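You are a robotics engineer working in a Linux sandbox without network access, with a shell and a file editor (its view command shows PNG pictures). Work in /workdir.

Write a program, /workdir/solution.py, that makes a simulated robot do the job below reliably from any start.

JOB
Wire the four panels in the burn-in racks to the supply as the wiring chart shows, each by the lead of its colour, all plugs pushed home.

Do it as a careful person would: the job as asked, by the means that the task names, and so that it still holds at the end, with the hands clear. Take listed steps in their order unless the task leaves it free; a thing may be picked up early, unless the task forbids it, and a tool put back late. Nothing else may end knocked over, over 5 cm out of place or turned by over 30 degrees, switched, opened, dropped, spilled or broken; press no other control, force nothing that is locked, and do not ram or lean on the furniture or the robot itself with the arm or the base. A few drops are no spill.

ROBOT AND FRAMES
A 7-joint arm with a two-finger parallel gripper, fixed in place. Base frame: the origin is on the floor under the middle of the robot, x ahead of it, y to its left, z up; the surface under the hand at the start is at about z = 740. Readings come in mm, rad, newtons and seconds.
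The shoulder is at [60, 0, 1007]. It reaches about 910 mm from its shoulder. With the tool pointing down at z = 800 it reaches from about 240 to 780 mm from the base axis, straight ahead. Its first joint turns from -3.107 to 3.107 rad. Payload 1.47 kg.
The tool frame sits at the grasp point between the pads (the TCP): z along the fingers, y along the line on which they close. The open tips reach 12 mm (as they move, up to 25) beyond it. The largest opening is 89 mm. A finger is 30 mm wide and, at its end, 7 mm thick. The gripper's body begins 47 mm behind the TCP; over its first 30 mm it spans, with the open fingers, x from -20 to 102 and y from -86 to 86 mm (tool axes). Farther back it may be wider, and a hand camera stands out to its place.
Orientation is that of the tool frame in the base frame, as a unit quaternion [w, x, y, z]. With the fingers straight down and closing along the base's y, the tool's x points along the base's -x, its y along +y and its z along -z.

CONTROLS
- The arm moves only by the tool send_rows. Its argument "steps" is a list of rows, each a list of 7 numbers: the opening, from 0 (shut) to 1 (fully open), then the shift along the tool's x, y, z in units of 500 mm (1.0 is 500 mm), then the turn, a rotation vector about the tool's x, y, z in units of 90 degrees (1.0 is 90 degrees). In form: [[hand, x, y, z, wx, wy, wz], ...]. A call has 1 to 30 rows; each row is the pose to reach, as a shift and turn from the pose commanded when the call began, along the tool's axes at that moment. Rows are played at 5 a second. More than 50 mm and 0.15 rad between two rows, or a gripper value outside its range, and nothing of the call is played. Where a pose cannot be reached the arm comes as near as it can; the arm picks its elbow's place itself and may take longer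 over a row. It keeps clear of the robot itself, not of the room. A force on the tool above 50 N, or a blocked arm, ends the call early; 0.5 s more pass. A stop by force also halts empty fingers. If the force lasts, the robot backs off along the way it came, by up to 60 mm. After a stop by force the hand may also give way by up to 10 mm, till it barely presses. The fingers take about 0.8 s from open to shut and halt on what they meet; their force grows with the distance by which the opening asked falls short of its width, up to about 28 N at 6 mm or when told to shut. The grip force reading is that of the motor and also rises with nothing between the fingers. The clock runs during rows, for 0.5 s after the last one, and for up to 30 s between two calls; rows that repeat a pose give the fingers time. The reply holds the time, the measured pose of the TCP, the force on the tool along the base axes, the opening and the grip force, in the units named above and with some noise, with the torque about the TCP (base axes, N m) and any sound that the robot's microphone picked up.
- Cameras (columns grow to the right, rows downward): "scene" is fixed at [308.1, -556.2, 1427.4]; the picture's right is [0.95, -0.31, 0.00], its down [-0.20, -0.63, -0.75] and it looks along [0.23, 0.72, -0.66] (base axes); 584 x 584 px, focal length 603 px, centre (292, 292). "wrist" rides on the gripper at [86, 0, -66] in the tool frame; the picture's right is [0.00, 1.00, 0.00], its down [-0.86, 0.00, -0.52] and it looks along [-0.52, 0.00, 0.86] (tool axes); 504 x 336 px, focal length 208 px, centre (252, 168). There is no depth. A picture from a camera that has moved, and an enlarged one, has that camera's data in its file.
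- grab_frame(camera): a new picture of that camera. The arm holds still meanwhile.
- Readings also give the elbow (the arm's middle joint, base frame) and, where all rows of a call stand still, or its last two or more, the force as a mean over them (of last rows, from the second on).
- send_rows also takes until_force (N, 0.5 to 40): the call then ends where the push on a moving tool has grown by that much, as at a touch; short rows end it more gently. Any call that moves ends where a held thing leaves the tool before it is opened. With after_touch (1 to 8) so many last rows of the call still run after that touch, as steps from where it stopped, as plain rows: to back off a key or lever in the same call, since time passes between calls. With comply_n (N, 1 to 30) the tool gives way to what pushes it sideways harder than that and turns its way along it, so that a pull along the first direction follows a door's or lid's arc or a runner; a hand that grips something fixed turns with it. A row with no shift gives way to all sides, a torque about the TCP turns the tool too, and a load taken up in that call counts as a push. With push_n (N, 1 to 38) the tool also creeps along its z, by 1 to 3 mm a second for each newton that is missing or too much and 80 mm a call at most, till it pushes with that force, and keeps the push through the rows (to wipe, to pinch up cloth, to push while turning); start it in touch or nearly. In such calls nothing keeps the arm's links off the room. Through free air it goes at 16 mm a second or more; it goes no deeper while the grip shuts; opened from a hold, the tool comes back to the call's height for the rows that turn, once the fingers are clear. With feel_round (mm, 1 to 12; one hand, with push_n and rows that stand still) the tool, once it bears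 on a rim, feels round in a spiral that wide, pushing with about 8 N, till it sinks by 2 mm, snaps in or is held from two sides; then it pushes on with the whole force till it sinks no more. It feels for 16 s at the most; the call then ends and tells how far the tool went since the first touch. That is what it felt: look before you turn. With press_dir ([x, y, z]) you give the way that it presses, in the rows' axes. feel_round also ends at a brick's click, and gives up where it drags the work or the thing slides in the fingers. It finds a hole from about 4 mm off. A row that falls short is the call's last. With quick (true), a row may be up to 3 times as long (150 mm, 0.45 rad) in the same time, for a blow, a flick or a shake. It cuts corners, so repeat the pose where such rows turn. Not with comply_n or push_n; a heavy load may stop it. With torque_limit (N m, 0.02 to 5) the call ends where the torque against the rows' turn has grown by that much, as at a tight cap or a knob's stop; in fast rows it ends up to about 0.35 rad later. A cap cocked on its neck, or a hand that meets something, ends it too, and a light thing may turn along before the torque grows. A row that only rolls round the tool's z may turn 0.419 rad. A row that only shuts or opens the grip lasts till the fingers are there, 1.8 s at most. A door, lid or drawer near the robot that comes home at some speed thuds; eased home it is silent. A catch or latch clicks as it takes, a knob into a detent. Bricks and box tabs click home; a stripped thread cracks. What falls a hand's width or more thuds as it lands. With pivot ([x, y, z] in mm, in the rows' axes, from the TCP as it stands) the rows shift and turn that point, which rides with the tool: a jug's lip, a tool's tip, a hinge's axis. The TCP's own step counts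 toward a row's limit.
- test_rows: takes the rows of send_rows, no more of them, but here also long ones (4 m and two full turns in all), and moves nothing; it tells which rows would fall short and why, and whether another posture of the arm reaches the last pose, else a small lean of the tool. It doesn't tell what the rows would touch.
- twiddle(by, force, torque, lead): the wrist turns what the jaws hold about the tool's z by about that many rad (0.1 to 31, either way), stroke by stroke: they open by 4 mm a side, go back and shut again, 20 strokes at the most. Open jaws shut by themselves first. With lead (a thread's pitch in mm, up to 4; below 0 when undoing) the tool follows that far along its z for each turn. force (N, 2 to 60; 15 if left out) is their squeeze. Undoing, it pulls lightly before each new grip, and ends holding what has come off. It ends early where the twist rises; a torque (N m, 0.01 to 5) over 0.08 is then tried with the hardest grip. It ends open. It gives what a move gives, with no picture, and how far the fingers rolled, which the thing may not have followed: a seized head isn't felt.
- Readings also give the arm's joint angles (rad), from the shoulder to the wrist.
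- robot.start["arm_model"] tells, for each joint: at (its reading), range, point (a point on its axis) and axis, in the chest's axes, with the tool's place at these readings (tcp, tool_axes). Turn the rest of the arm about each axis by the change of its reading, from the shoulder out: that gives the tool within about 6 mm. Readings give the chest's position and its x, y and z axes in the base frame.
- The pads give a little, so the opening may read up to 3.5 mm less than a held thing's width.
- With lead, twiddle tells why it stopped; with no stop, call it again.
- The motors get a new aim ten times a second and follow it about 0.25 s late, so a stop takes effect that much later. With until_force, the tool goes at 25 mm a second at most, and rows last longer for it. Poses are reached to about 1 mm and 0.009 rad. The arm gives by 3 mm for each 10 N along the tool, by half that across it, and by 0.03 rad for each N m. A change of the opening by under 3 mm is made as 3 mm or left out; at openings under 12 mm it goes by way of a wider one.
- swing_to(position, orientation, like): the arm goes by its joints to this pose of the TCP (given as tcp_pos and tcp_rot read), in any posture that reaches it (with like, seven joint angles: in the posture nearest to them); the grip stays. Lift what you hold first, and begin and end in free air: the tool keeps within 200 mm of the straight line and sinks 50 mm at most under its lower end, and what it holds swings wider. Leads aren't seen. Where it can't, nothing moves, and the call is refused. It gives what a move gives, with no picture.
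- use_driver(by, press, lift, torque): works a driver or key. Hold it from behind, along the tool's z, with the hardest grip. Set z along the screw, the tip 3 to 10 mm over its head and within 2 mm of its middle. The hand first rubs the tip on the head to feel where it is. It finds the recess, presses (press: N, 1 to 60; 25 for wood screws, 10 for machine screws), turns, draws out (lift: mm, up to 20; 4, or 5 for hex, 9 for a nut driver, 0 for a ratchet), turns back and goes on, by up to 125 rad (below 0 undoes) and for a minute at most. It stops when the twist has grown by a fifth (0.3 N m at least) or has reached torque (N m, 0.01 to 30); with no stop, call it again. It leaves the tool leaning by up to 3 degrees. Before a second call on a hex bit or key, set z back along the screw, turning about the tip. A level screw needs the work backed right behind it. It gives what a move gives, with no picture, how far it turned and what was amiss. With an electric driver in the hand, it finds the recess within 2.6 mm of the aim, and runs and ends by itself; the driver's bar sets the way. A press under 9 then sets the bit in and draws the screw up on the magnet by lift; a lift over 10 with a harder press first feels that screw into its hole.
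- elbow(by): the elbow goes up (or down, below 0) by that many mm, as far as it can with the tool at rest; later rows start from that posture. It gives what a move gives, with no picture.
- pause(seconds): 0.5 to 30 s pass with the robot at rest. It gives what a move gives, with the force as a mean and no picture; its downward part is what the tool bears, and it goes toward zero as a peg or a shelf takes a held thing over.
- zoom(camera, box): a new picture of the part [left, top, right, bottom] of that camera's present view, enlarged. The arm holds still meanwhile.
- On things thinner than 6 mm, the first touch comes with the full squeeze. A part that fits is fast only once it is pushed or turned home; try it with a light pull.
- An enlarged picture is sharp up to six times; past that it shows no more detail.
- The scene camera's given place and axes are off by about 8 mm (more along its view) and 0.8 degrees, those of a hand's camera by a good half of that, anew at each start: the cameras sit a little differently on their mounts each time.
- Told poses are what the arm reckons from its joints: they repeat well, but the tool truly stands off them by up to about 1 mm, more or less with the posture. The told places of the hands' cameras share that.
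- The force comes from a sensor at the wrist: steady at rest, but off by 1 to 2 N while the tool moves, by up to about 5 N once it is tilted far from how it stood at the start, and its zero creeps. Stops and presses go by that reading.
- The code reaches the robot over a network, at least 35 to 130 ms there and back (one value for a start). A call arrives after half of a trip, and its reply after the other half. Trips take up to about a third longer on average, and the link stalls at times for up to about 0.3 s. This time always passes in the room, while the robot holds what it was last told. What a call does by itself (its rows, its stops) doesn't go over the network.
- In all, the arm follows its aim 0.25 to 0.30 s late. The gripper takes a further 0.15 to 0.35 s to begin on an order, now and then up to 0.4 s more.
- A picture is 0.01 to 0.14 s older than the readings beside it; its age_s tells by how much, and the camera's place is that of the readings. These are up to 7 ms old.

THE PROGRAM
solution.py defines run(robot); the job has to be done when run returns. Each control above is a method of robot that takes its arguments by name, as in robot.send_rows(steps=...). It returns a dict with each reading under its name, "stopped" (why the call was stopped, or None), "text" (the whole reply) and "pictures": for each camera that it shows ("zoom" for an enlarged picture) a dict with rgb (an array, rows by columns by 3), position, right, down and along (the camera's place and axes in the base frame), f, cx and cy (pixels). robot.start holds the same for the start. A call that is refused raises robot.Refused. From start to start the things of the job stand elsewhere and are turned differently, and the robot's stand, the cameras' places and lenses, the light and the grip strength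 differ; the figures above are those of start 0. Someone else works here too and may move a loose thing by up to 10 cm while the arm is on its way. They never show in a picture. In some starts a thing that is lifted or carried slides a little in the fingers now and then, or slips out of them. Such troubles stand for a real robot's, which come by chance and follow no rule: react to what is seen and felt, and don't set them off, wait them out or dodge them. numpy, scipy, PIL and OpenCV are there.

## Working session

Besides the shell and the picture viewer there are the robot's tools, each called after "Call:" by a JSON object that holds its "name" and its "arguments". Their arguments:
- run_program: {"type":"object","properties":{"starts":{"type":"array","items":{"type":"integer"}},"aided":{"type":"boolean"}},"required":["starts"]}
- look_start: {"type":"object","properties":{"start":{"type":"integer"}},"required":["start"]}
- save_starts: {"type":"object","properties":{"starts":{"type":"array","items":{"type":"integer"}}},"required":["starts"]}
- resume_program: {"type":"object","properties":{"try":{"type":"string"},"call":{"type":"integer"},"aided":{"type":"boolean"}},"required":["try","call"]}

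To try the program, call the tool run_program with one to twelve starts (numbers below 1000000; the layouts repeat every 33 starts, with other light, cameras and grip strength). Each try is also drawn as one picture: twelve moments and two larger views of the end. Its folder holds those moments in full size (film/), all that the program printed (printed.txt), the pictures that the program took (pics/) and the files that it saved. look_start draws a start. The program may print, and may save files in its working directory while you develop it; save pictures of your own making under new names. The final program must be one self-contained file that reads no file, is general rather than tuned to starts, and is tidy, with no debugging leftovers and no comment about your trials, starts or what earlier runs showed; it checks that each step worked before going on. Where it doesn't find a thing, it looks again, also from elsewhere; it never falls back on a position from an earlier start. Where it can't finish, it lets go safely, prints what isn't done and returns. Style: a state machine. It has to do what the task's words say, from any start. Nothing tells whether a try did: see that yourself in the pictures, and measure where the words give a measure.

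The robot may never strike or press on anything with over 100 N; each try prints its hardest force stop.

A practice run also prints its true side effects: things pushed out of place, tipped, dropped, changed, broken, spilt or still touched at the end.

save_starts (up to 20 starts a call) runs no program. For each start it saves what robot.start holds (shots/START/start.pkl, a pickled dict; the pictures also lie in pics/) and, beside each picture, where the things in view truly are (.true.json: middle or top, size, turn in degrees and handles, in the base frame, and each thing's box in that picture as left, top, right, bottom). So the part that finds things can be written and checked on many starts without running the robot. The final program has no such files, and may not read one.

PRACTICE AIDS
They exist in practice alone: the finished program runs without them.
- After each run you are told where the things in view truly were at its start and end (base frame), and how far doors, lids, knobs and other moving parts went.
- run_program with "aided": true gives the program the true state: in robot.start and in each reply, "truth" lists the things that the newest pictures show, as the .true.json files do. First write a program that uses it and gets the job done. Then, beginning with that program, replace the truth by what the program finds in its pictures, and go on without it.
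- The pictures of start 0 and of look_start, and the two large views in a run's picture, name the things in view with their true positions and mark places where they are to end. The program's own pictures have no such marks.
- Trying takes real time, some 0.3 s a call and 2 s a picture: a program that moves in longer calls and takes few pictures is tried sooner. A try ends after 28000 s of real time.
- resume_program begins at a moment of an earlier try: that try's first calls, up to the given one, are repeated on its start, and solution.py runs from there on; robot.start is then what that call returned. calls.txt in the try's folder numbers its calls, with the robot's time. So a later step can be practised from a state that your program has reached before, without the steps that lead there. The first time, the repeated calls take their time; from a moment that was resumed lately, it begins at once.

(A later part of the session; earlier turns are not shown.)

View /workdir/v/a.png

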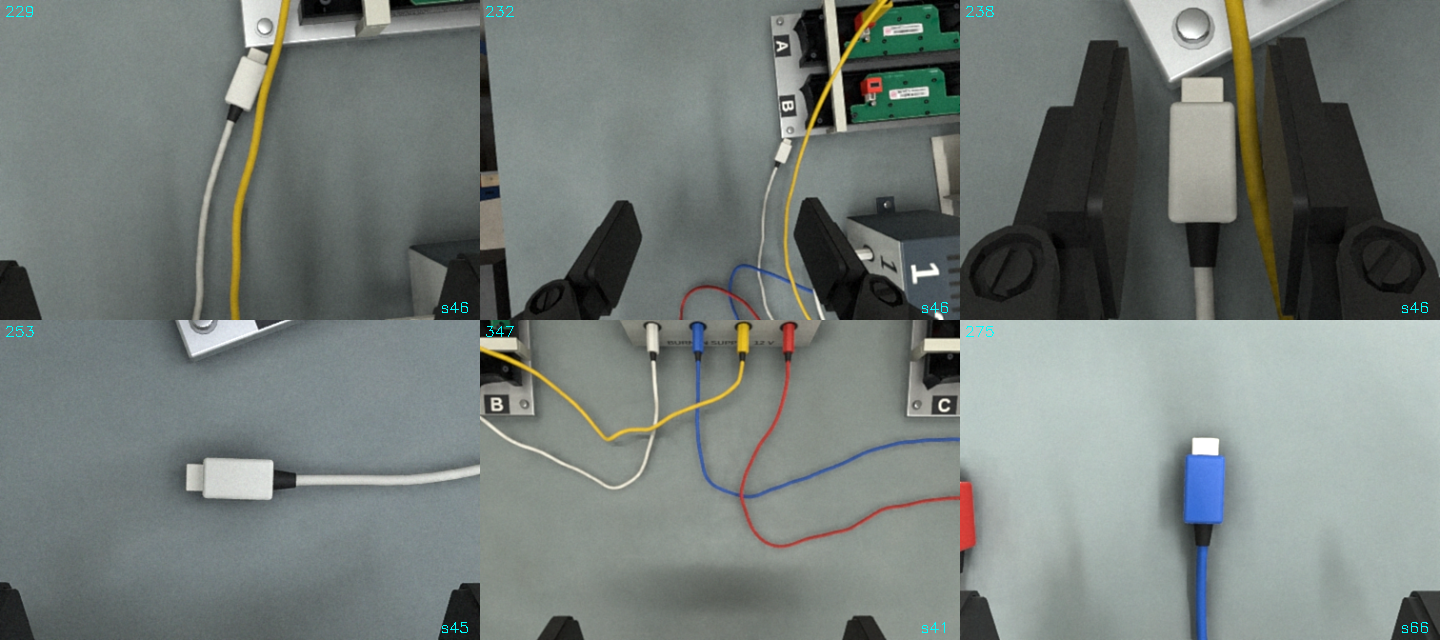

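```bash
cd /workdir; wc -l src/*; cat mk.sh; cat src/a_head.py src/e_model.py
```

```text
   93 src/a_head.py
   89 src/b_view.py
  158 src/c_fix.py
  249 src/d_plug.py
  156 src/e_model.py
  249 src/f_arm.py
  195 src/g_plan.py
  416 src/h_job.py
 1605 total
#!/bin/bash
# ./mk.sh dev | final
cd /workdir
python - "$@" <<'P'
import glob,sys,re
s='\n\n\n'.join(open(f).read().strip('\n') for f in sorted(glob.glob('src/*.py')))+'\n'
if sys.argv[1]=='dev':
    body=s[s.index('class Wiring'):]
    names=sorted(set(re.findall(r'(?:return|if .* else|state =) self\.(\w+)\b(?![.(\[])',body))&set(re.findall(r'def (\w+)\(self\):',body)))
    s+='STATES=%r\n'%names+open('dbg.py').read()
    if sys.argv[2:]: s+='\nRESUME=(%r,%s,%s)\n'%('/workdir/runs/'+sys.argv[2],sys.argv[3],sys.argv[4])
open('solution.py','w').write(s); compile(s,'solution.py','exec')
P
"""Wire the four burn-in panels to the supply as the wiring chart shows.

The hand camera finds the sockets (and, from them, its own place on the hand) and
reads the chart and the labels. Then each plug is picked up, measured in the fingers
and felt into its socket; at the end every plug is checked by sight.
Lengths are in mm and angles in degrees, but for the joints (rad).
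"""
import contextlib
import functools
import itertools
from dataclasses import dataclass, replace

import cv2
import numpy as np
from scipy import ndimage
from scipy.optimize import least_squares, linear_sum_assignment
from scipy.spatial.transform import Rotation

TABLE = 740.0
UP = np.array([0.0, 0.0, 1.0])
COLOURS = ("red", "yellow", "blue", "white")


class Trouble(Exception):
    """A step did not work out."""


# ---------------------------------------------------------------- geometry

def unit(v):
    return np.asarray(v, float) / np.linalg.norm(v)


def heading(yaw):
    return np.array([np.cos(np.radians(yaw)), np.sin(np.radians(yaw)), 0.0])


def yaw_of(v):
    return float(np.degrees(np.arctan2(v[1], v[0])))


def turn(axis, angle):
    return Rotation.from_rotvec(np.radians(angle) * np.asarray(axis, float)).as_matrix()


def rotvec(matrix):
    return Rotation.from_matrix(matrix).as_rotvec()


def frame(forward, top):
    """Axes (forward, left, top) as columns."""
    return np.stack([forward, np.cross(top, forward), top], axis=1)


def hand(yaw, tilt):
    """Tool axes with the camera's side toward yaw and the fingers leaning that way by tilt."""
    return turn(UP, yaw) @ turn([0, 1, 0], -tilt) @ np.diag([1.0, -1.0, -1.0])


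def grid(*ranges):
    return np.array(list(itertools.product(*ranges)), float)


def thinned(points, spacing):
    """One point for each cube of that size."""
    return points[np.unique(np.round(points / spacing), axis=0, return_index=True)[1]]


@dataclass
class Pose:
    at: np.ndarray
    axes: np.ndarray

    def __matmul__(self, other):
        return Pose(self.point(other.at), self.axes @ other.axes)

    def point(self, local):
        return self.at + np.asarray(local, float) @ self.axes.T

    def local(self, point):
        return (np.asarray(point, float) - self.at) @ self.axes

    def inverse(self):
        return Pose(-self.at @ self.axes, self.axes.T)

    def shifted(self, by):
        return Pose(self.at + by, self.axes)

    def toward(self, other, share):
        swing = Rotation.from_rotvec(share * rotvec(other.axes @ self.axes.T)).as_matrix()
        return Pose(self.at + share * (other.at - self.at), swing @ self.axes)


# ---------------------------------------------------------------- the arm and the room, as models

JOINT_MARGINS = np.array([[0.1, 1.0, 0.1, 0.5, 0.1, 0.1, 0.25], [0.1, 0.1, 0.1, 0.35, 0.1, 0.1, 0.25]])
POSTURE_PULL = np.array([0.1, 0.0, 1.2, 0.0, 0.05, 0.0, 0.0])
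FULL_OPENING = 89.0
WRIST = np.array([0.0, 0.0, -250.0])


class Chain:
    """The arm's kinematics, from the model that the robot gives."""

    def __init__(self, start):
        model = start["arm_model"]
        chest = Pose(np.array(start["chest position"]), np.array(start["chest axes"]).T)
        self.rest = np.array(model["at"])
        self.low, self.high = np.array(model["range"]).T + JOINT_MARGINS * [[1], [-1]]
        self.points = chest.point(model["point"])
        self.ways = np.array([unit(chest.axes @ axis) for axis in model["axis"]])
        self.tool = chest @ Pose(np.array(model["tcp"]), Rotation.from_matrix(np.array(model["tool_axes"]).T).as_matrix())

    def forward(self, joints):
        """The tool's pose and its Jacobian, with shifts in units of 300 mm."""
        swings = Rotation.from_rotvec(self.ways * (joints - self.rest)[:, None]).as_matrix()
        link, points, ways = Pose(np.zeros(3), np.eye(3)), [], []
        for point, way, swing in zip(self.points, self.ways, swings):
            points.append(link.point(point))
            ways.append(link.axes @ way)
            link = link @ Pose(point - swing @ point, swing)
        tool = link @ self.tool
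        return tool, np.vstack([np.cross(ways, tool.at - np.array(points)).T / 300, np.transpose(ways)])

    def solve_near(self, pose, start):
        """Joint angles near the given ones and clear of their limits, and whether they reach the pose."""
        joints = start
        for step in range(50):
            tool, jacobian = self.forward(joints)
            miss = np.r_[(pose.at - tool.at) / 300, rotvec(pose.axes @ tool.axes.T)]
            if step > 15 and np.linalg.norm(miss) < 1e-3:
                return joints, True
            damping = 1e-4 if step < 40 else 1e-2
            inverse = jacobian.T @ np.linalg.inv(jacobian @ jacobian.T + damping * np.eye(6))
            pull = POSTURE_PULL * (start - joints) * (step < 15)
            change = inverse @ miss + pull - inverse @ jacobian @ pull
            change /= max(1.0, np.abs(change).max() / 0.4)
            joints = np.clip(joints + change, self.low, self.high)
        return joints, False

    def solve(self, pose):
        """Joint angles that reach the pose with the elbow up, or None."""
        outward = yaw_of(pose.point(WRIST) - self.points[0])
        roll = (outward - yaw_of(pose.axes[:, 1]) + 270) % 360 - 180
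        lean = np.arcsin(np.clip(pose.axes[:, 2] @ heading(outward), -1, 1))
        found = []
        for angle in np.radians([roll, -roll]):
            joints, reached = self.solve_near(pose, np.array([np.radians(outward), 0.4, 0, 1.7, 0, 1.05 - lean ** 3, angle]))
            found += [joints] if reached else []
            if reached and strain(joints) < 0.3:
                break
        return min(found, key=strain, default=None)


def strain(joints):
    """How far a posture is from having the elbow straight up and the wrist bent forward."""
    return abs(joints[2]) + max(0.4 - joints[5], 0)


def loft(first, last, steps):
    """Points on the skin between two outlines."""
    rims = [np.concatenate([np.linspace(a, b, 4, endpoint=False) for a, b in zip(rim, np.roll(rim, -1, axis=0))])
            for rim in (np.array(first, float), np.array(last, float))]
    return np.linspace(*rims, steps).reshape(-1, 3)


def section(xs, ys, z):
    return [[xs[0], ys[0], z], [xs[1], ys[0], z], [xs[1], ys[1], z], [xs[0], ys[1], z]]


def side_view(corners, y):
    return [[x, y, z] for x, z in corners]


PAD = [(16, -16), (16, 21), (14.8, 23.8), (12, 25), (-12, 25), (-14.8, 23.8), (-16, 21), (-16, -16)]
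CAMERA_BOX = [(92, -102), (111, -90), (99, -68), (79, -80)]
HAND_BODY = np.concatenate([
    loft(section((-24, 24), (-52, 52), -48), section((-38, 38), (-45, 45), -156), 10),
    loft(section((-45, 45), (-45, 45), -156), section((-50, 50), (-50, 50), -300), 8),
    loft(section((-55, -31), (-17, 17), -86), section((-55, -31), (-17, 17), -123), 4),
    loft(section((30, 45), (-10, 10), -125), section((85, 100), (-10, 10), -95), 5),
    loft(side_view(CAMERA_BOX, -21), side_view(CAMERA_BOX, 21), 5)])


@functools.lru_cache
def hand_points(opening):
    """Points on the hand's skin, in the tool's frame."""
    half, knuckle = opening / 2, max(66, opening / 2 + 42)
    finger = np.concatenate([
        loft(side_view(PAD, half), side_view(PAD, half + 7), 2),
        loft(section((-8, 8), (half + 7, half + 14), 15), section((-10, 10), (half + 7, half + 16), -12), 4),
        loft(section((-10, 10), (half + 7, half + 16), -12), section((-12, 12), (40, knuckle), -40), 5),
        loft(section((-12, 12), (40, knuckle), -50), section((-12, 12), (40, knuckle), -70), 3)])
    return np.concatenate([finger, finger * [1, -1, 1], HAND_BODY])


@dataclass
class Box:
    pose: Pose
    low: tuple
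    high: tuple

    def distance(self, points):
        """From each point to the box; below 0 inside it."""
        local = self.pose.local(points)
        beyond = np.maximum(self.low - local, local - self.high)
        return np.linalg.norm(np.maximum(beyond, 0), axis=-1) + np.minimum(beyond.max(axis=-1), 0)


class Room:
    """The fixtures on the bench, the plugs in them and the space that their leads may take, as boxes."""

    def __init__(self):
        self.fixtures, self.plates, self.plugs, self.leads = [], [], {}, []

    def add_rack(self, base):
        self.plates.append(Box(base, (-110, -100, 0), (250, 72, 4)))
        self.fixtures += [Box(base, (-88, -86, 0), (230, 58, 29)), Box(base, (-53, -100, 0), (-38, 72, 37))]
        self.fixtures += [Box(base, (-9, y - 9, 0), (9, y + 9, SLOT_HEIGHT)) for y in (-SLOT_PITCH / 2, SLOT_PITCH / 2)]

    def add_supply(self, base):
        """The supply, and the chart on its stand behind it."""
        self.fixtures += [Box(base, (0, -103, 0), (110, 103, 86)), Box(base, (130, -175, 0), (400, 175, 330))]

    def add_plug(self, name, socket, toward):
        """A plug in its socket, with a lead that arches from it down toward that place."""
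        self.plugs[name] = Box(socket, (-65, -8, -8), (0, 8, 8))
        ends = np.array([socket.point([-55, 0, 0]), toward])
        self.leads.append(Box(Pose(np.zeros(3), np.eye(3)), ends.min(axis=0) - [50, 25, 100], ends.max(axis=0) + 25))

    def distance(self, points, more=()):
        """From each point to the nearest fixture or plug, or to one of these further boxes."""
        boxes = [*self.fixtures, *self.plugs.values(), *more]
        return np.min([box.distance(points) for box in boxes] + [np.full(np.shape(points)[:-1], 1000.0)], axis=0)

    def open_bench(self, places, eye):
        """Whether each place lies on the bare bench, with no box between it and the eye."""
        rays = (eye - places) / (eye - places)[:, 2:]
        sight = places[:, None] + rays[:, None] * np.arange(0, 90, 8)[:, None]
        return ((self.distance(sight).min(axis=1) > 2) & (self.distance(places * [1, 1, 0] + TABLE * UP, self.plates) > 2)
                & (np.linalg.norm(places[:, :2], axis=1) < 900) & (places[:, 0] > 220))

    def clearance(self, pose, opening):
        """How far the hand stays from the fixtures and the plugs in them, and its body from the bench."""
        return min(self.distance(pose.point(hand_points(opening))).min(), pose.point(HAND_BODY)[:, 2].min() - TABLE)

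    def headroom(self, pose, points, more=()):
        """How far these points of the tool stay from the boxes and from the leads on the bench."""
        return min(self.distance(pose.point(points), more).min(), pose.point(points)[:, 2].min() - TABLE - 15)
```

```bash
cd /workdir; cat src/f_arm.py
```

```text
# ---------------------------------------------------------------- moving and looking

def camera_on(point, distance, yaw, tilt):
    """The tool's pose that has the hand camera look at the point from that far."""
    axes = hand(yaw, tilt)
    return Pose(point - axes @ CAMERA_ON_HAND.point([0, 0, distance]), axes)


def line(start, goal, step):
    angle = np.linalg.norm(rotvec(goal.axes @ start.axes.T))
    count = int(max(1, np.ceil(np.linalg.norm(goal.at - start.at) / step), np.ceil(angle / 0.12)))
    return [start.toward(goal, k / count) for k in range(1, count + 1)]


class Arm:
    """Moves the hand clear of the room, and takes its pictures."""

    def __init__(self, robot):
        self.robot, self.chain, self.room, self.mount = robot, Chain(robot.start), Room(), Mount()
        self.sounds = []
        self.note(robot.start)
        self.aim, self.opening, self.unloaded = self.pose, FULL_OPENING, self.force

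    def note(self, reply):
        self.pose = Pose(np.array(reply["tcp_pos"], float), Rotation.from_quat(np.roll(reply["tcp_rot"], -1)).as_matrix())
        self.joints, self.width = np.array(reply["joint angles"]), reply["gripper_width"]
        self.force = np.array(reply["wrist_force"], float)
        self.sounds += [str(reply["heard"])] if reply.get("heard") else []
        return reply

    def heard(self, sound):
        """Whether that sound was picked up since it was last asked for."""
        before, self.sounds = self.sounds, [heard for heard in self.sounds if sound not in heard]
        return before != self.sounds

    def play(self, poses, **options):
        """One call through these poses; `aim` follows the pose that the robot was last told."""
        rows = [[self.opening / FULL_OPENING, *self.aim.local(pose.at) / 500,
                 *rotvec(self.aim.axes.T @ pose.axes) / (np.pi / 2)] for pose in poses]
        reply = self.note(self.robot.send_rows(steps=np.array(rows).tolist(), **options))
        self.aim = self.pose if reply["stopped"] or "push_n" in options else poses[-1]
        return reply

    def arrived(self, goal):
        return np.linalg.norm(self.pose.at - goal.at) < 2 and np.linalg.norm(rotvec(self.pose.axes.T @ goal.axes)) < 0.025

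    def move(self, goal, step=20):
        """Go a short, straight way to a pose in free air."""
        for _ in range(3):
            stopped = self.play(line(self.aim, goal, step))["stopped"]
            if stopped:
                raise Trouble(f"a move ended early: {stopped}")
            if self.arrived(goal):
                return
            self.aim = self.pose
        raise Trouble("the hand does not get to its goal")

    def touch(self, goal, force=4, step=3):
        """Go slowly toward the goal; tells whether something was met on the way."""
        start = self.aim
        met = self.play(line(start, goal, step), until_force=force)["stopped"]
        if met:
            way = unit(goal.at - start.at)
            self.aim = Pose(start.at + way * ((self.pose.at - start.at) @ way), start.axes)
        return bool(met)

    def descend(self, goal):
        """Lower the fingers to the goal, or onto a lead that lies under them there."""
        if self.touch(goal.shifted(6 * UP)):
            raise Trouble("something is under the fingers")
        self.play(line(self.aim, goal, 3))
        if self.pose.at[2] > goal.at[2] + 1.5:
            self.play([goal.shifted((self.pose.at[2] - goal.at[2] - 0.5) * UP)])

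    def set_down(self):
        """Lower what the hand holds till it rests on something."""
        for _ in range(5):
            if self.touch(self.aim.shifted(-80 * UP), 4, 8):
                return

    def come_in(self, path):
        """Follow the path gently to a socket, and note the force with which the tool ends, unloaded."""
        if self.play(path, until_force=7)["stopped"]:
            raise Trouble("something is in the way to the socket")
        self.unloaded = self.force

    def grip(self, opening):
        self.opening = opening
        self.play([self.aim] * 3)

    def hops(self, goal, last, level):
        """Postures that rise to the level, take the wrist straight across and come down.

        Each comes with whether the way to it leads across.
        """
        start, end = (pose.shifted(max(level - pose.at[2], 0) * UP) for pose in (self.aim, goal))
        across = end.point(WRIST) - start.point(WRIST)
        count = int(np.ceil(max(np.linalg.norm(across) / 200, np.abs(last - self.joints).max() / 1.2, 1)))
        rises, sinks = level > self.aim.at[2] + 1, level > goal.at[2] + 1
        stops = [(start, self.joints, False)] if rises else []
        for share in np.arange(1, count) / count:
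            joints = self.joints + share * (last - self.joints)
            axes = self.chain.forward(joints)[0].axes
            stops.append((Pose(start.point(WRIST) + share * across - axes @ WRIST, axes), joints, True))
        stops += [(end, last, True)] if sinks else []
        return [(self.chain.solve_near(pose, joints)[0], way) for pose, joints, way in stops] + [(last, not sinks)]

    def route(self, goal, load):
        """The lowest hops to the goal that keep the hand and its load clear of the room, or None.

        Where it can, the hand gets in among the leads and out again only upright.
        """
        last = self.chain.solve(goal)
        if last is None:
            raise Trouble("the pose is out of reach")
        points = np.concatenate([hand_points(self.opening), load])
        least = min(12, *(self.room.headroom(self.chain.forward(joints)[0], points) - 3 for joints in (self.joints, last)))
        for leads, rise in itertools.product((self.room.leads, []), [-1000, *range(0, 200, 25)]):
            hops, across = zip(*self.hops(goal, last, max(self.aim.at[2], goal.at[2]) + rise))
            if all(self.room.headroom(self.chain.forward(joints)[0], points, leads if sweeps else []) >= least
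                   for a, b, sweeps in zip([self.joints, *hops], hops, across) for joints in np.linspace(a, b, 10)[1:]):
                return hops
        return None

    def swing(self, pose, joints):
        """Go by the joints, or straight where the robot finds no way for that."""
        turned = np.roll(Rotation.from_matrix(pose.axes).as_quat(), 1)
        try:
            reply = self.note(self.robot.swing_to(position=pose.at.tolist(), orientation=turned.tolist(), like=joints.tolist()))
            self.aim = self.pose if reply["stopped"] else pose
        except self.robot.Refused:
            reply = self.play(line(self.aim, pose, 40))
            self.aim = self.pose
        if reply["stopped"]:
            raise Trouble(f"a move ended early: {reply['stopped']}")

    def travel(self, goal, load=np.zeros((0, 3))):
        """Go to a pose in free air, with these points of a load."""
        hops = self.route(goal, load)
        if hops is None:
            self.back_off()
            hops = self.route(goal, load)
        if hops is None:
            raise Trouble("there is no free way")
        for joints in hops[:-1]:
            self.swing(self.chain.forward(joints)[0], joints)
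        self.swing(goal, hops[-1])
        if not self.arrived(goal):
            self.aim = self.pose
            self.move(goal)

    def back_off(self):
        """Rise, and come toward the middle of the arm's reach, as far as nothing is in the way."""
        out = unit(self.aim.at * [1, 1, 0])
        inward = np.clip(480 - self.aim.at @ out, -60, 60) * out
        for shift in (30 * UP, 40 * UP + inward):
            self.touch(self.aim.shifted(shift), 12, 10)
        self.aim = self.pose

    def press(self, target, way, most):
        """Steer the tool along the line through the target, then push straight on till a snap or that force.

        The arm gives sideways under a push, so each step also takes away the side force.
        """
        for _ in range(25):
            force, miss = self.force - self.unloaded, target.at - self.pose.at
            push = -force @ way
            if any("snap" in sound for sound in self.sounds) or push > most or miss @ way < -4:
                break
            if push < 3.5 and miss @ way > 3:
                step = 2 * way + 0.7 * (miss - (miss @ way) * way)
            else:
                step = 3.5 * way + 0.35 * (force + push * way)
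            self.play([self.aim.shifted(step)])
        self.relax()

    def relax(self):
        """Give way till the tool bears no load, and so stands where it is told to."""
        self.play([Pose(self.pose.at, self.aim.axes)])
        for _ in range(4):
            if np.linalg.norm(self.force - self.unloaded) < 4:
                break
            self.play([self.aim.shifted(0.5 * (self.force - self.unloaded))])
        self.aim = Pose(self.pose.at, self.aim.axes)

    def draw_out(self, way, length):
        """Pull straight along the way till the tool has come that far; tells whether it has."""
        start, freed = self.pose.at, False
        for _ in range(25):
            force = self.force - self.unloaded
            pull, freed = -force @ way, (self.pose.at - start) @ way > length
            if freed or pull > 30:
                break
            self.play([self.aim.shifted(5 * way + 0.35 * (force + pull * way))])
        self.relax()
        return freed

    def slip_out(self, path):
        """Follow the path gently; where a lead holds the hand back, give way and shake it off."""
        for _ in range(5):
            if not self.play(path[:30], until_force=3.5)["stopped"]:
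                return
            reached = int(np.argmin([np.linalg.norm(pose.at - self.pose.at) for pose in path]))
            path = path[max(reached - 2, 0):]
            self.play([path[0].shifted(side * path[0].axes[:, 1]) for side in (0, 5, -5, 5, -5, 0)])
        raise Trouble("a lead holds the hand back")

    def can_follow(self, path, opening):
        """Whether the hand can go straight from pose to pose, clear of the room."""
        joints = self.chain.solve(path[0])
        if joints is None:
            return False
        for pose in (pose for start, goal in zip(path, path[1:]) for pose in line(start, goal, 30)):
            joints, reached = self.chain.solve_near(pose, joints)
            if not reached or self.room.clearance(pose, opening) < 3:
                return False
        return True

    def free(self, pose):
        """Whether the open hand can stand there."""
        return self.room.headroom(pose, hand_points(FULL_OPENING), self.room.leads) > 10 and self.chain.solve(pose) is not None

    def go_to_one_of(self, poses):
        """Take the open hand to the first of the poses that is free, or to one higher up."""
        poses = list(poses)
        pose = next(filter(self.free, (pose.shifted(rise * UP) for rise in (0, 40, 80, 120) for pose in poses)), None)
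        if pose is None:
            raise Trouble("no place to look from can be reached")
        self.travel(pose)
        if self.opening < FULL_OPENING:
            self.grip(FULL_OPENING)

    def picture(self, point=None, zoom=1.0):
        """A picture of the hand camera, enlarged round the point."""
        if point is None:
            return View(self.robot.grab_frame(camera="wrist")["pictures"]["wrist"], self.mount)
        lens = self.robot.start["pictures"]["wrist"]
        whole = np.array(lens["rgb"].shape[1::-1])
        size = np.round(whole / zoom)
        local = (self.pose @ CAMERA_ON_HAND @ self.mount.error).local(point)
        corner = np.round(np.clip(whole / 2 + lens["f"] * local[:2] / local[2] - size / 2, 0, whole - size))
        box = np.r_[corner, corner + size].astype(int).tolist()
        return View(self.robot.zoom(camera="wrist", box=box)["pictures"]["zoom"], self.mount)

    def look(self, point, distance, yaw, tilt, zoom, short=0.0):
        """A picture of the point, with the camera aimed that far short of it."""
        self.go_to_one_of(camera_on(point - short * heading(yaw), distance + more, yaw, tilt + lean)
                          for lean in (0, -10, 10) for more in (0, 30, 60))
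        return self.picture(point, zoom)
```

```bash
cd /workdir; cat src/g_plan.py
```

```text
# ---------------------------------------------------------------- planning a grip

TIP_GAP = 0.8
LEAD_LENGTH = 540.0
PINCH_OPENING = 16.0


@dataclass(eq=False)
class Task:
    """One plug and its socket; the socket's x points into it."""
    name: str
    colour: str
    kind: str
    socket: Pose
    after: "Task" = None
    other_end: "Task" = None
    seen: Pose = None
    last_place: np.ndarray = None
    false_places: tuple = ()
    bad_pinches: tuple = ()
    plug: Sighting = None
    bench: PlugFinder = None
    grasp: Pose = None
    plan: "Plan" = None
    at_socket: bool = False
    done: bool = False
    failures: int = 0
    put_off: bool = False

    @property
    def shape(self):
        return ROUND if self.kind == "round" else FLAT

    def within_reach(self, place, more=0.0):
        """Whether the plug can be there, or that near, with the lead's other end in its socket."""
        other = self.other_end
        return not other.done or np.linalg.norm(place - other.socket.at) < LEAD_LENGTH + more

    def seats(self, shape):
        """The poses of the plug when it is home."""
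        rolls = {ROUND: [0], FLAT: [0, 180], FLAT_ON_EDGE: [90, 270]}[shape]
        return [self.socket @ Pose(np.array([-HALF_LENGTH, 0, 0]), turn([1, 0, 0], roll)) for roll in rolls]


@dataclass
class Plan:
    """How a plug is put home: the tool's pose in the plug's frame, and the plug's pose in its socket."""
    shape: Shape
    grip: Pose
    seat: Pose


def level(pose):
    return Pose(pose.at, turn(UP, yaw_of(pose.axes[:, 0])))


def unrolled(pose):
    """The pose with its y level, and its nose no higher than its tail."""
    return level(pose) @ Pose(np.zeros(3), turn([0, 1, 0], max(np.degrees(np.arcsin(-pose.axes[2, 0])), 0)))


def grip_on(shape, tilt):
    """The tool's pose in the frame of a lying plug: fingertips just off the bench, and short of the socket."""
    sin, cos = np.sin(np.radians(tilt)), np.cos(np.radians(tilt))
    back = 8.0 if tilt == 0 else 21 * sin - 12 * cos + (4 + 9.8 * cos) / sin - 12.0
    return Pose(np.array([-back, 0, 12 * sin + 21 * cos + 4 + TIP_GAP - shape.half_height]), hand(0, tilt))


def fits(arm, pose, opening, room):
    """Whether the hand has that much room there, and the arm an easy posture there and above."""
    if arm.room.clearance(pose, opening) < room:
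        return False
    postures = [arm.chain.solve(pose.shifted(rise * UP)) for rise in (0, 40)]
    return (all(joints is not None and strain(joints) < 1.1 for joints in postures)
            and np.abs(postures[0] - postures[1]).max() < 1.0)


def backward(by):
    return Pose(np.array([0.0, 0.0, -by]), np.eye(3))


def skewed(seat, angle):
    """The seat, turned a little about its own axis so that the hand comes nearer to the robot."""
    return seat @ Pose(np.zeros(3), turn([1, 0, 0], -angle * np.sign(seat.axes[1, 2])))


def insertions(arm, task, shape):
    """The plans by which the hand can put the plug home and leave along its fingers, the best first."""
    tilts = (0,) if shape is ROUND else (55, 60, 50, 65, 45, 40, 35, 30)
    seats = sorted(task.seats(shape), key=lambda seat: seat.axes[:, 2] @ seat.at)
    for skew in (0, 1.5, 3):
        found = [Plan(shape, grip_on(shape, tilt), skewed(seat, skew)) for seat in seats for tilt in tilts]
        found = [plan for plan in found if fits(arm, plan.seat @ plan.grip, shape.opening, 1.0)
                 and all(arm.room.clearance(plan.seat @ plan.grip @ backward(by), shape.opening) > 1.0 for by in (40, 80))]
        if found:
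            return found
    return []


def usable(arm, plans, pose, room=3.0):
    """The first of the plans whose grip fits on a plug that lies there, or None."""
    return next((plan for plan in plans if fits(arm, unrolled(pose) @ plan.grip, plan.shape.opening, room)), None)


def grips_from_above(arm, pose, opening, shifts=((0, 0),)):
    """The tool's poses that fit on a thing there, fingers upright and past it or just off the bench."""
    tips = Pose(np.array([*pose.at[:2], max(pose.at[2] - 14, TABLE + TIP_GAP)]), level(pose).axes)
    grips = (tips @ Pose(np.array([*shift, 25]), hand(yaw, 0)) for shift in shifts for yaw in (0, 180))
    return (grip for grip in grips if fits(arm, grip, opening, 3.0))


def raised(grip, gap):
    """The grip, with its fingertips at least that far off the bench."""
    return grip.shifted(max(TABLE + gap - grip.point(hand_points(20))[:, 2].min(), 0) * UP)


def spot_cost(arm, spot, cluttered):
    """How badly a plug would lie there: on other leads, or near the fixtures."""
    footprint = spot.point(grid(np.arange(-36, 31, 3), np.arange(-24, 25, 3), [-3]))
    return 3 * cluttered(footprint).sum() + 4 * max(60 - arm.room.distance(spot.at, arm.room.plates), 0)


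def plan_pinch(arm, views, colour, plug, shunned):
    """The tool's pose that takes a lead by itself, near its plug but not at the shunned places; or None."""
    leads = {each: lead_points([PlugFinder(view, each) for view in views], arm.room, each == colour) for each in COLOURS}
    pinches = [pinch for pinch in find_pinches(leads.pop(colour), np.concatenate(list(leads.values())))
               if all(np.linalg.norm((pinch.at - place)[:2]) > 35 for place in (plug, *shunned))]
    pinches.sort(key=lambda pinch: np.linalg.norm(pinch.at - plug))
    return next((grip for pinch in pinches for grip in grips_from_above(arm, pinch, PINCH_OPENING)
                 if arm.room.distance(grip.point(hand_points(PINCH_OPENING)), arm.room.plates).min() > 3), None)


def plan_tow(arm, task, grip, plug, cluttered):
    """The tool's poses that lift a pinched lead and draw its plug, now about at `plug`, onto the open bench.

    Also gives the place where the plug will come to lie.
    """
    length, other = np.linalg.norm((plug - grip.at)[:2]), task.other_end
    anchor = other.socket.at if other.done else grip.at
    tether = max(LEAD_LENGTH - 1.2 * length - 110, np.linalg.norm(grip.at - anchor) + 5)
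    ends = grid(np.arange(340, 541, 20), grip.at[1] + np.arange(-240, 241, 20), [TABLE + 28])
    ends = ends[(np.linalg.norm(ends - anchor, axis=1) < tether) & (np.linalg.norm(ends - plug, axis=1) > length + 50)]
    spots = [Pose(end + length * unit(plug - end), turn(UP, yaw_of(plug - end))) for end in ends]
    spots = [Pose(spot.at * [1, 1, 0] + (TABLE + AXIS_HEIGHT) * UP, spot.axes) for spot in spots]
    costs = [np.linalg.norm(end - grip.at) / 3 + max(spot.at[0] - 520, 0) + spot_cost(arm, spot, cluttered)
             for end, spot in zip(ends, spots)]
    lifts = [plug + (length + 40) * (np.cos(angle) * unit((grip.at - plug) * [1, 1, 0]) + np.sin(angle) * UP)
             for angle in np.radians([55, 40, 25])]
    lifts = [lift + 25 * UP for lift in lifts if not other.done or np.linalg.norm(lift - anchor) < tether]
    for k, lift in itertools.product(np.argsort(costs)[:40], lifts + [grip.at + 60 * UP]):
        over = lift + 0.6 * (ends[k] - lift) * [1, 1, 0.3]
        path = [Pose(at, grip.axes) for at in (grip.at, grip.at + 30 * UP, lift, over, ends[k])]
        if arm.can_follow(path, PINCH_OPENING):
            return path, spots[k].at
    raise Trouble("there is no good place to draw the plug to")


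def plan_lay_down(arm, task):
    """A good spot for the held plug, and the tool's poses that draw it there straight away from the lead's other end.

    That takes the kinks out of the lead, which would tip the plug.
    """
    plug, grasp, other = task.plug.pose, task.grasp, task.other_end
    root = other.socket.point([-80, 0, 0]) if other.done else plug.point([-330, 0, 0])
    lying = Pose(plug.at * [1, 1, 0] + (TABLE + AXIS_HEIGHT) * UP, level(plug).axes)
    grip, plans = lying.inverse() @ grasp, insertions(arm, task, task.shape)
    spots = [Pose(at, turn(UP, yaw_of(at - root) + more)) for more in (0, 25, -25)
             for at in grid(np.arange(380, 581, 20), root[1] + np.arange(-380, 381, 20), [lying.at[2]])
             if 200 < np.linalg.norm(at - root) < LEAD_LENGTH - 170]
    costs = [abs(np.linalg.norm(spot.at - root) - 340) / 2 + np.linalg.norm(spot.at - plug.at) / 4
             + np.linalg.norm(spot.at - task.socket.at) / 4 + abs(spot.local(root)[1]) / 3
             + spot_cost(arm, spot, task.bench.cluttered) + 30 * (np.linalg.norm(spot.at - plug.at) < 15)
             for spot in spots]
    for spot in (spots[k] for k in np.argsort(costs)[:150]):
        down, back = spot @ grip, -spot.axes[:, 0]
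        path = [down.shifted(130 * back + 45 * UP), down.shifted(90 * back + 22 * UP), down.shifted(14 * UP)]
        if fits(arm, down, 30, 6) and usable(arm, plans, spot, 8) and arm.can_follow(path, 20):
            return spot, path
    return lying, [grasp.shifted(40 * UP), grasp.shifted(14 * UP)]


def way_out(arm, start, opening, length):
    """The tool's poses back along the fingers, so that leads slide off them; upward where the room is in the way."""
    path = [start]
    for _ in range(length // 5):
        least = min(4, arm.room.clearance(path[-1], opening))
        steps = [path[-1].shifted(5 * unit(steep * UP - start.axes[:, 2])) for steep in (0, 0.5, 1.5, 5, 100)]
        path.append(next((pose for pose in steps if arm.room.clearance(pose, opening) >= least), steps[-1]))
    return path[1:]


def way_in(arm, goal, opening):
    """The tool's poses that come to the goal along the fingers, so that no lead is swept up."""
    reached = itertools.takewhile(lambda pose: arm.chain.solve(pose) is not None, way_out(arm, goal, opening, 100))
    return [goal, *reached][::-1]
```

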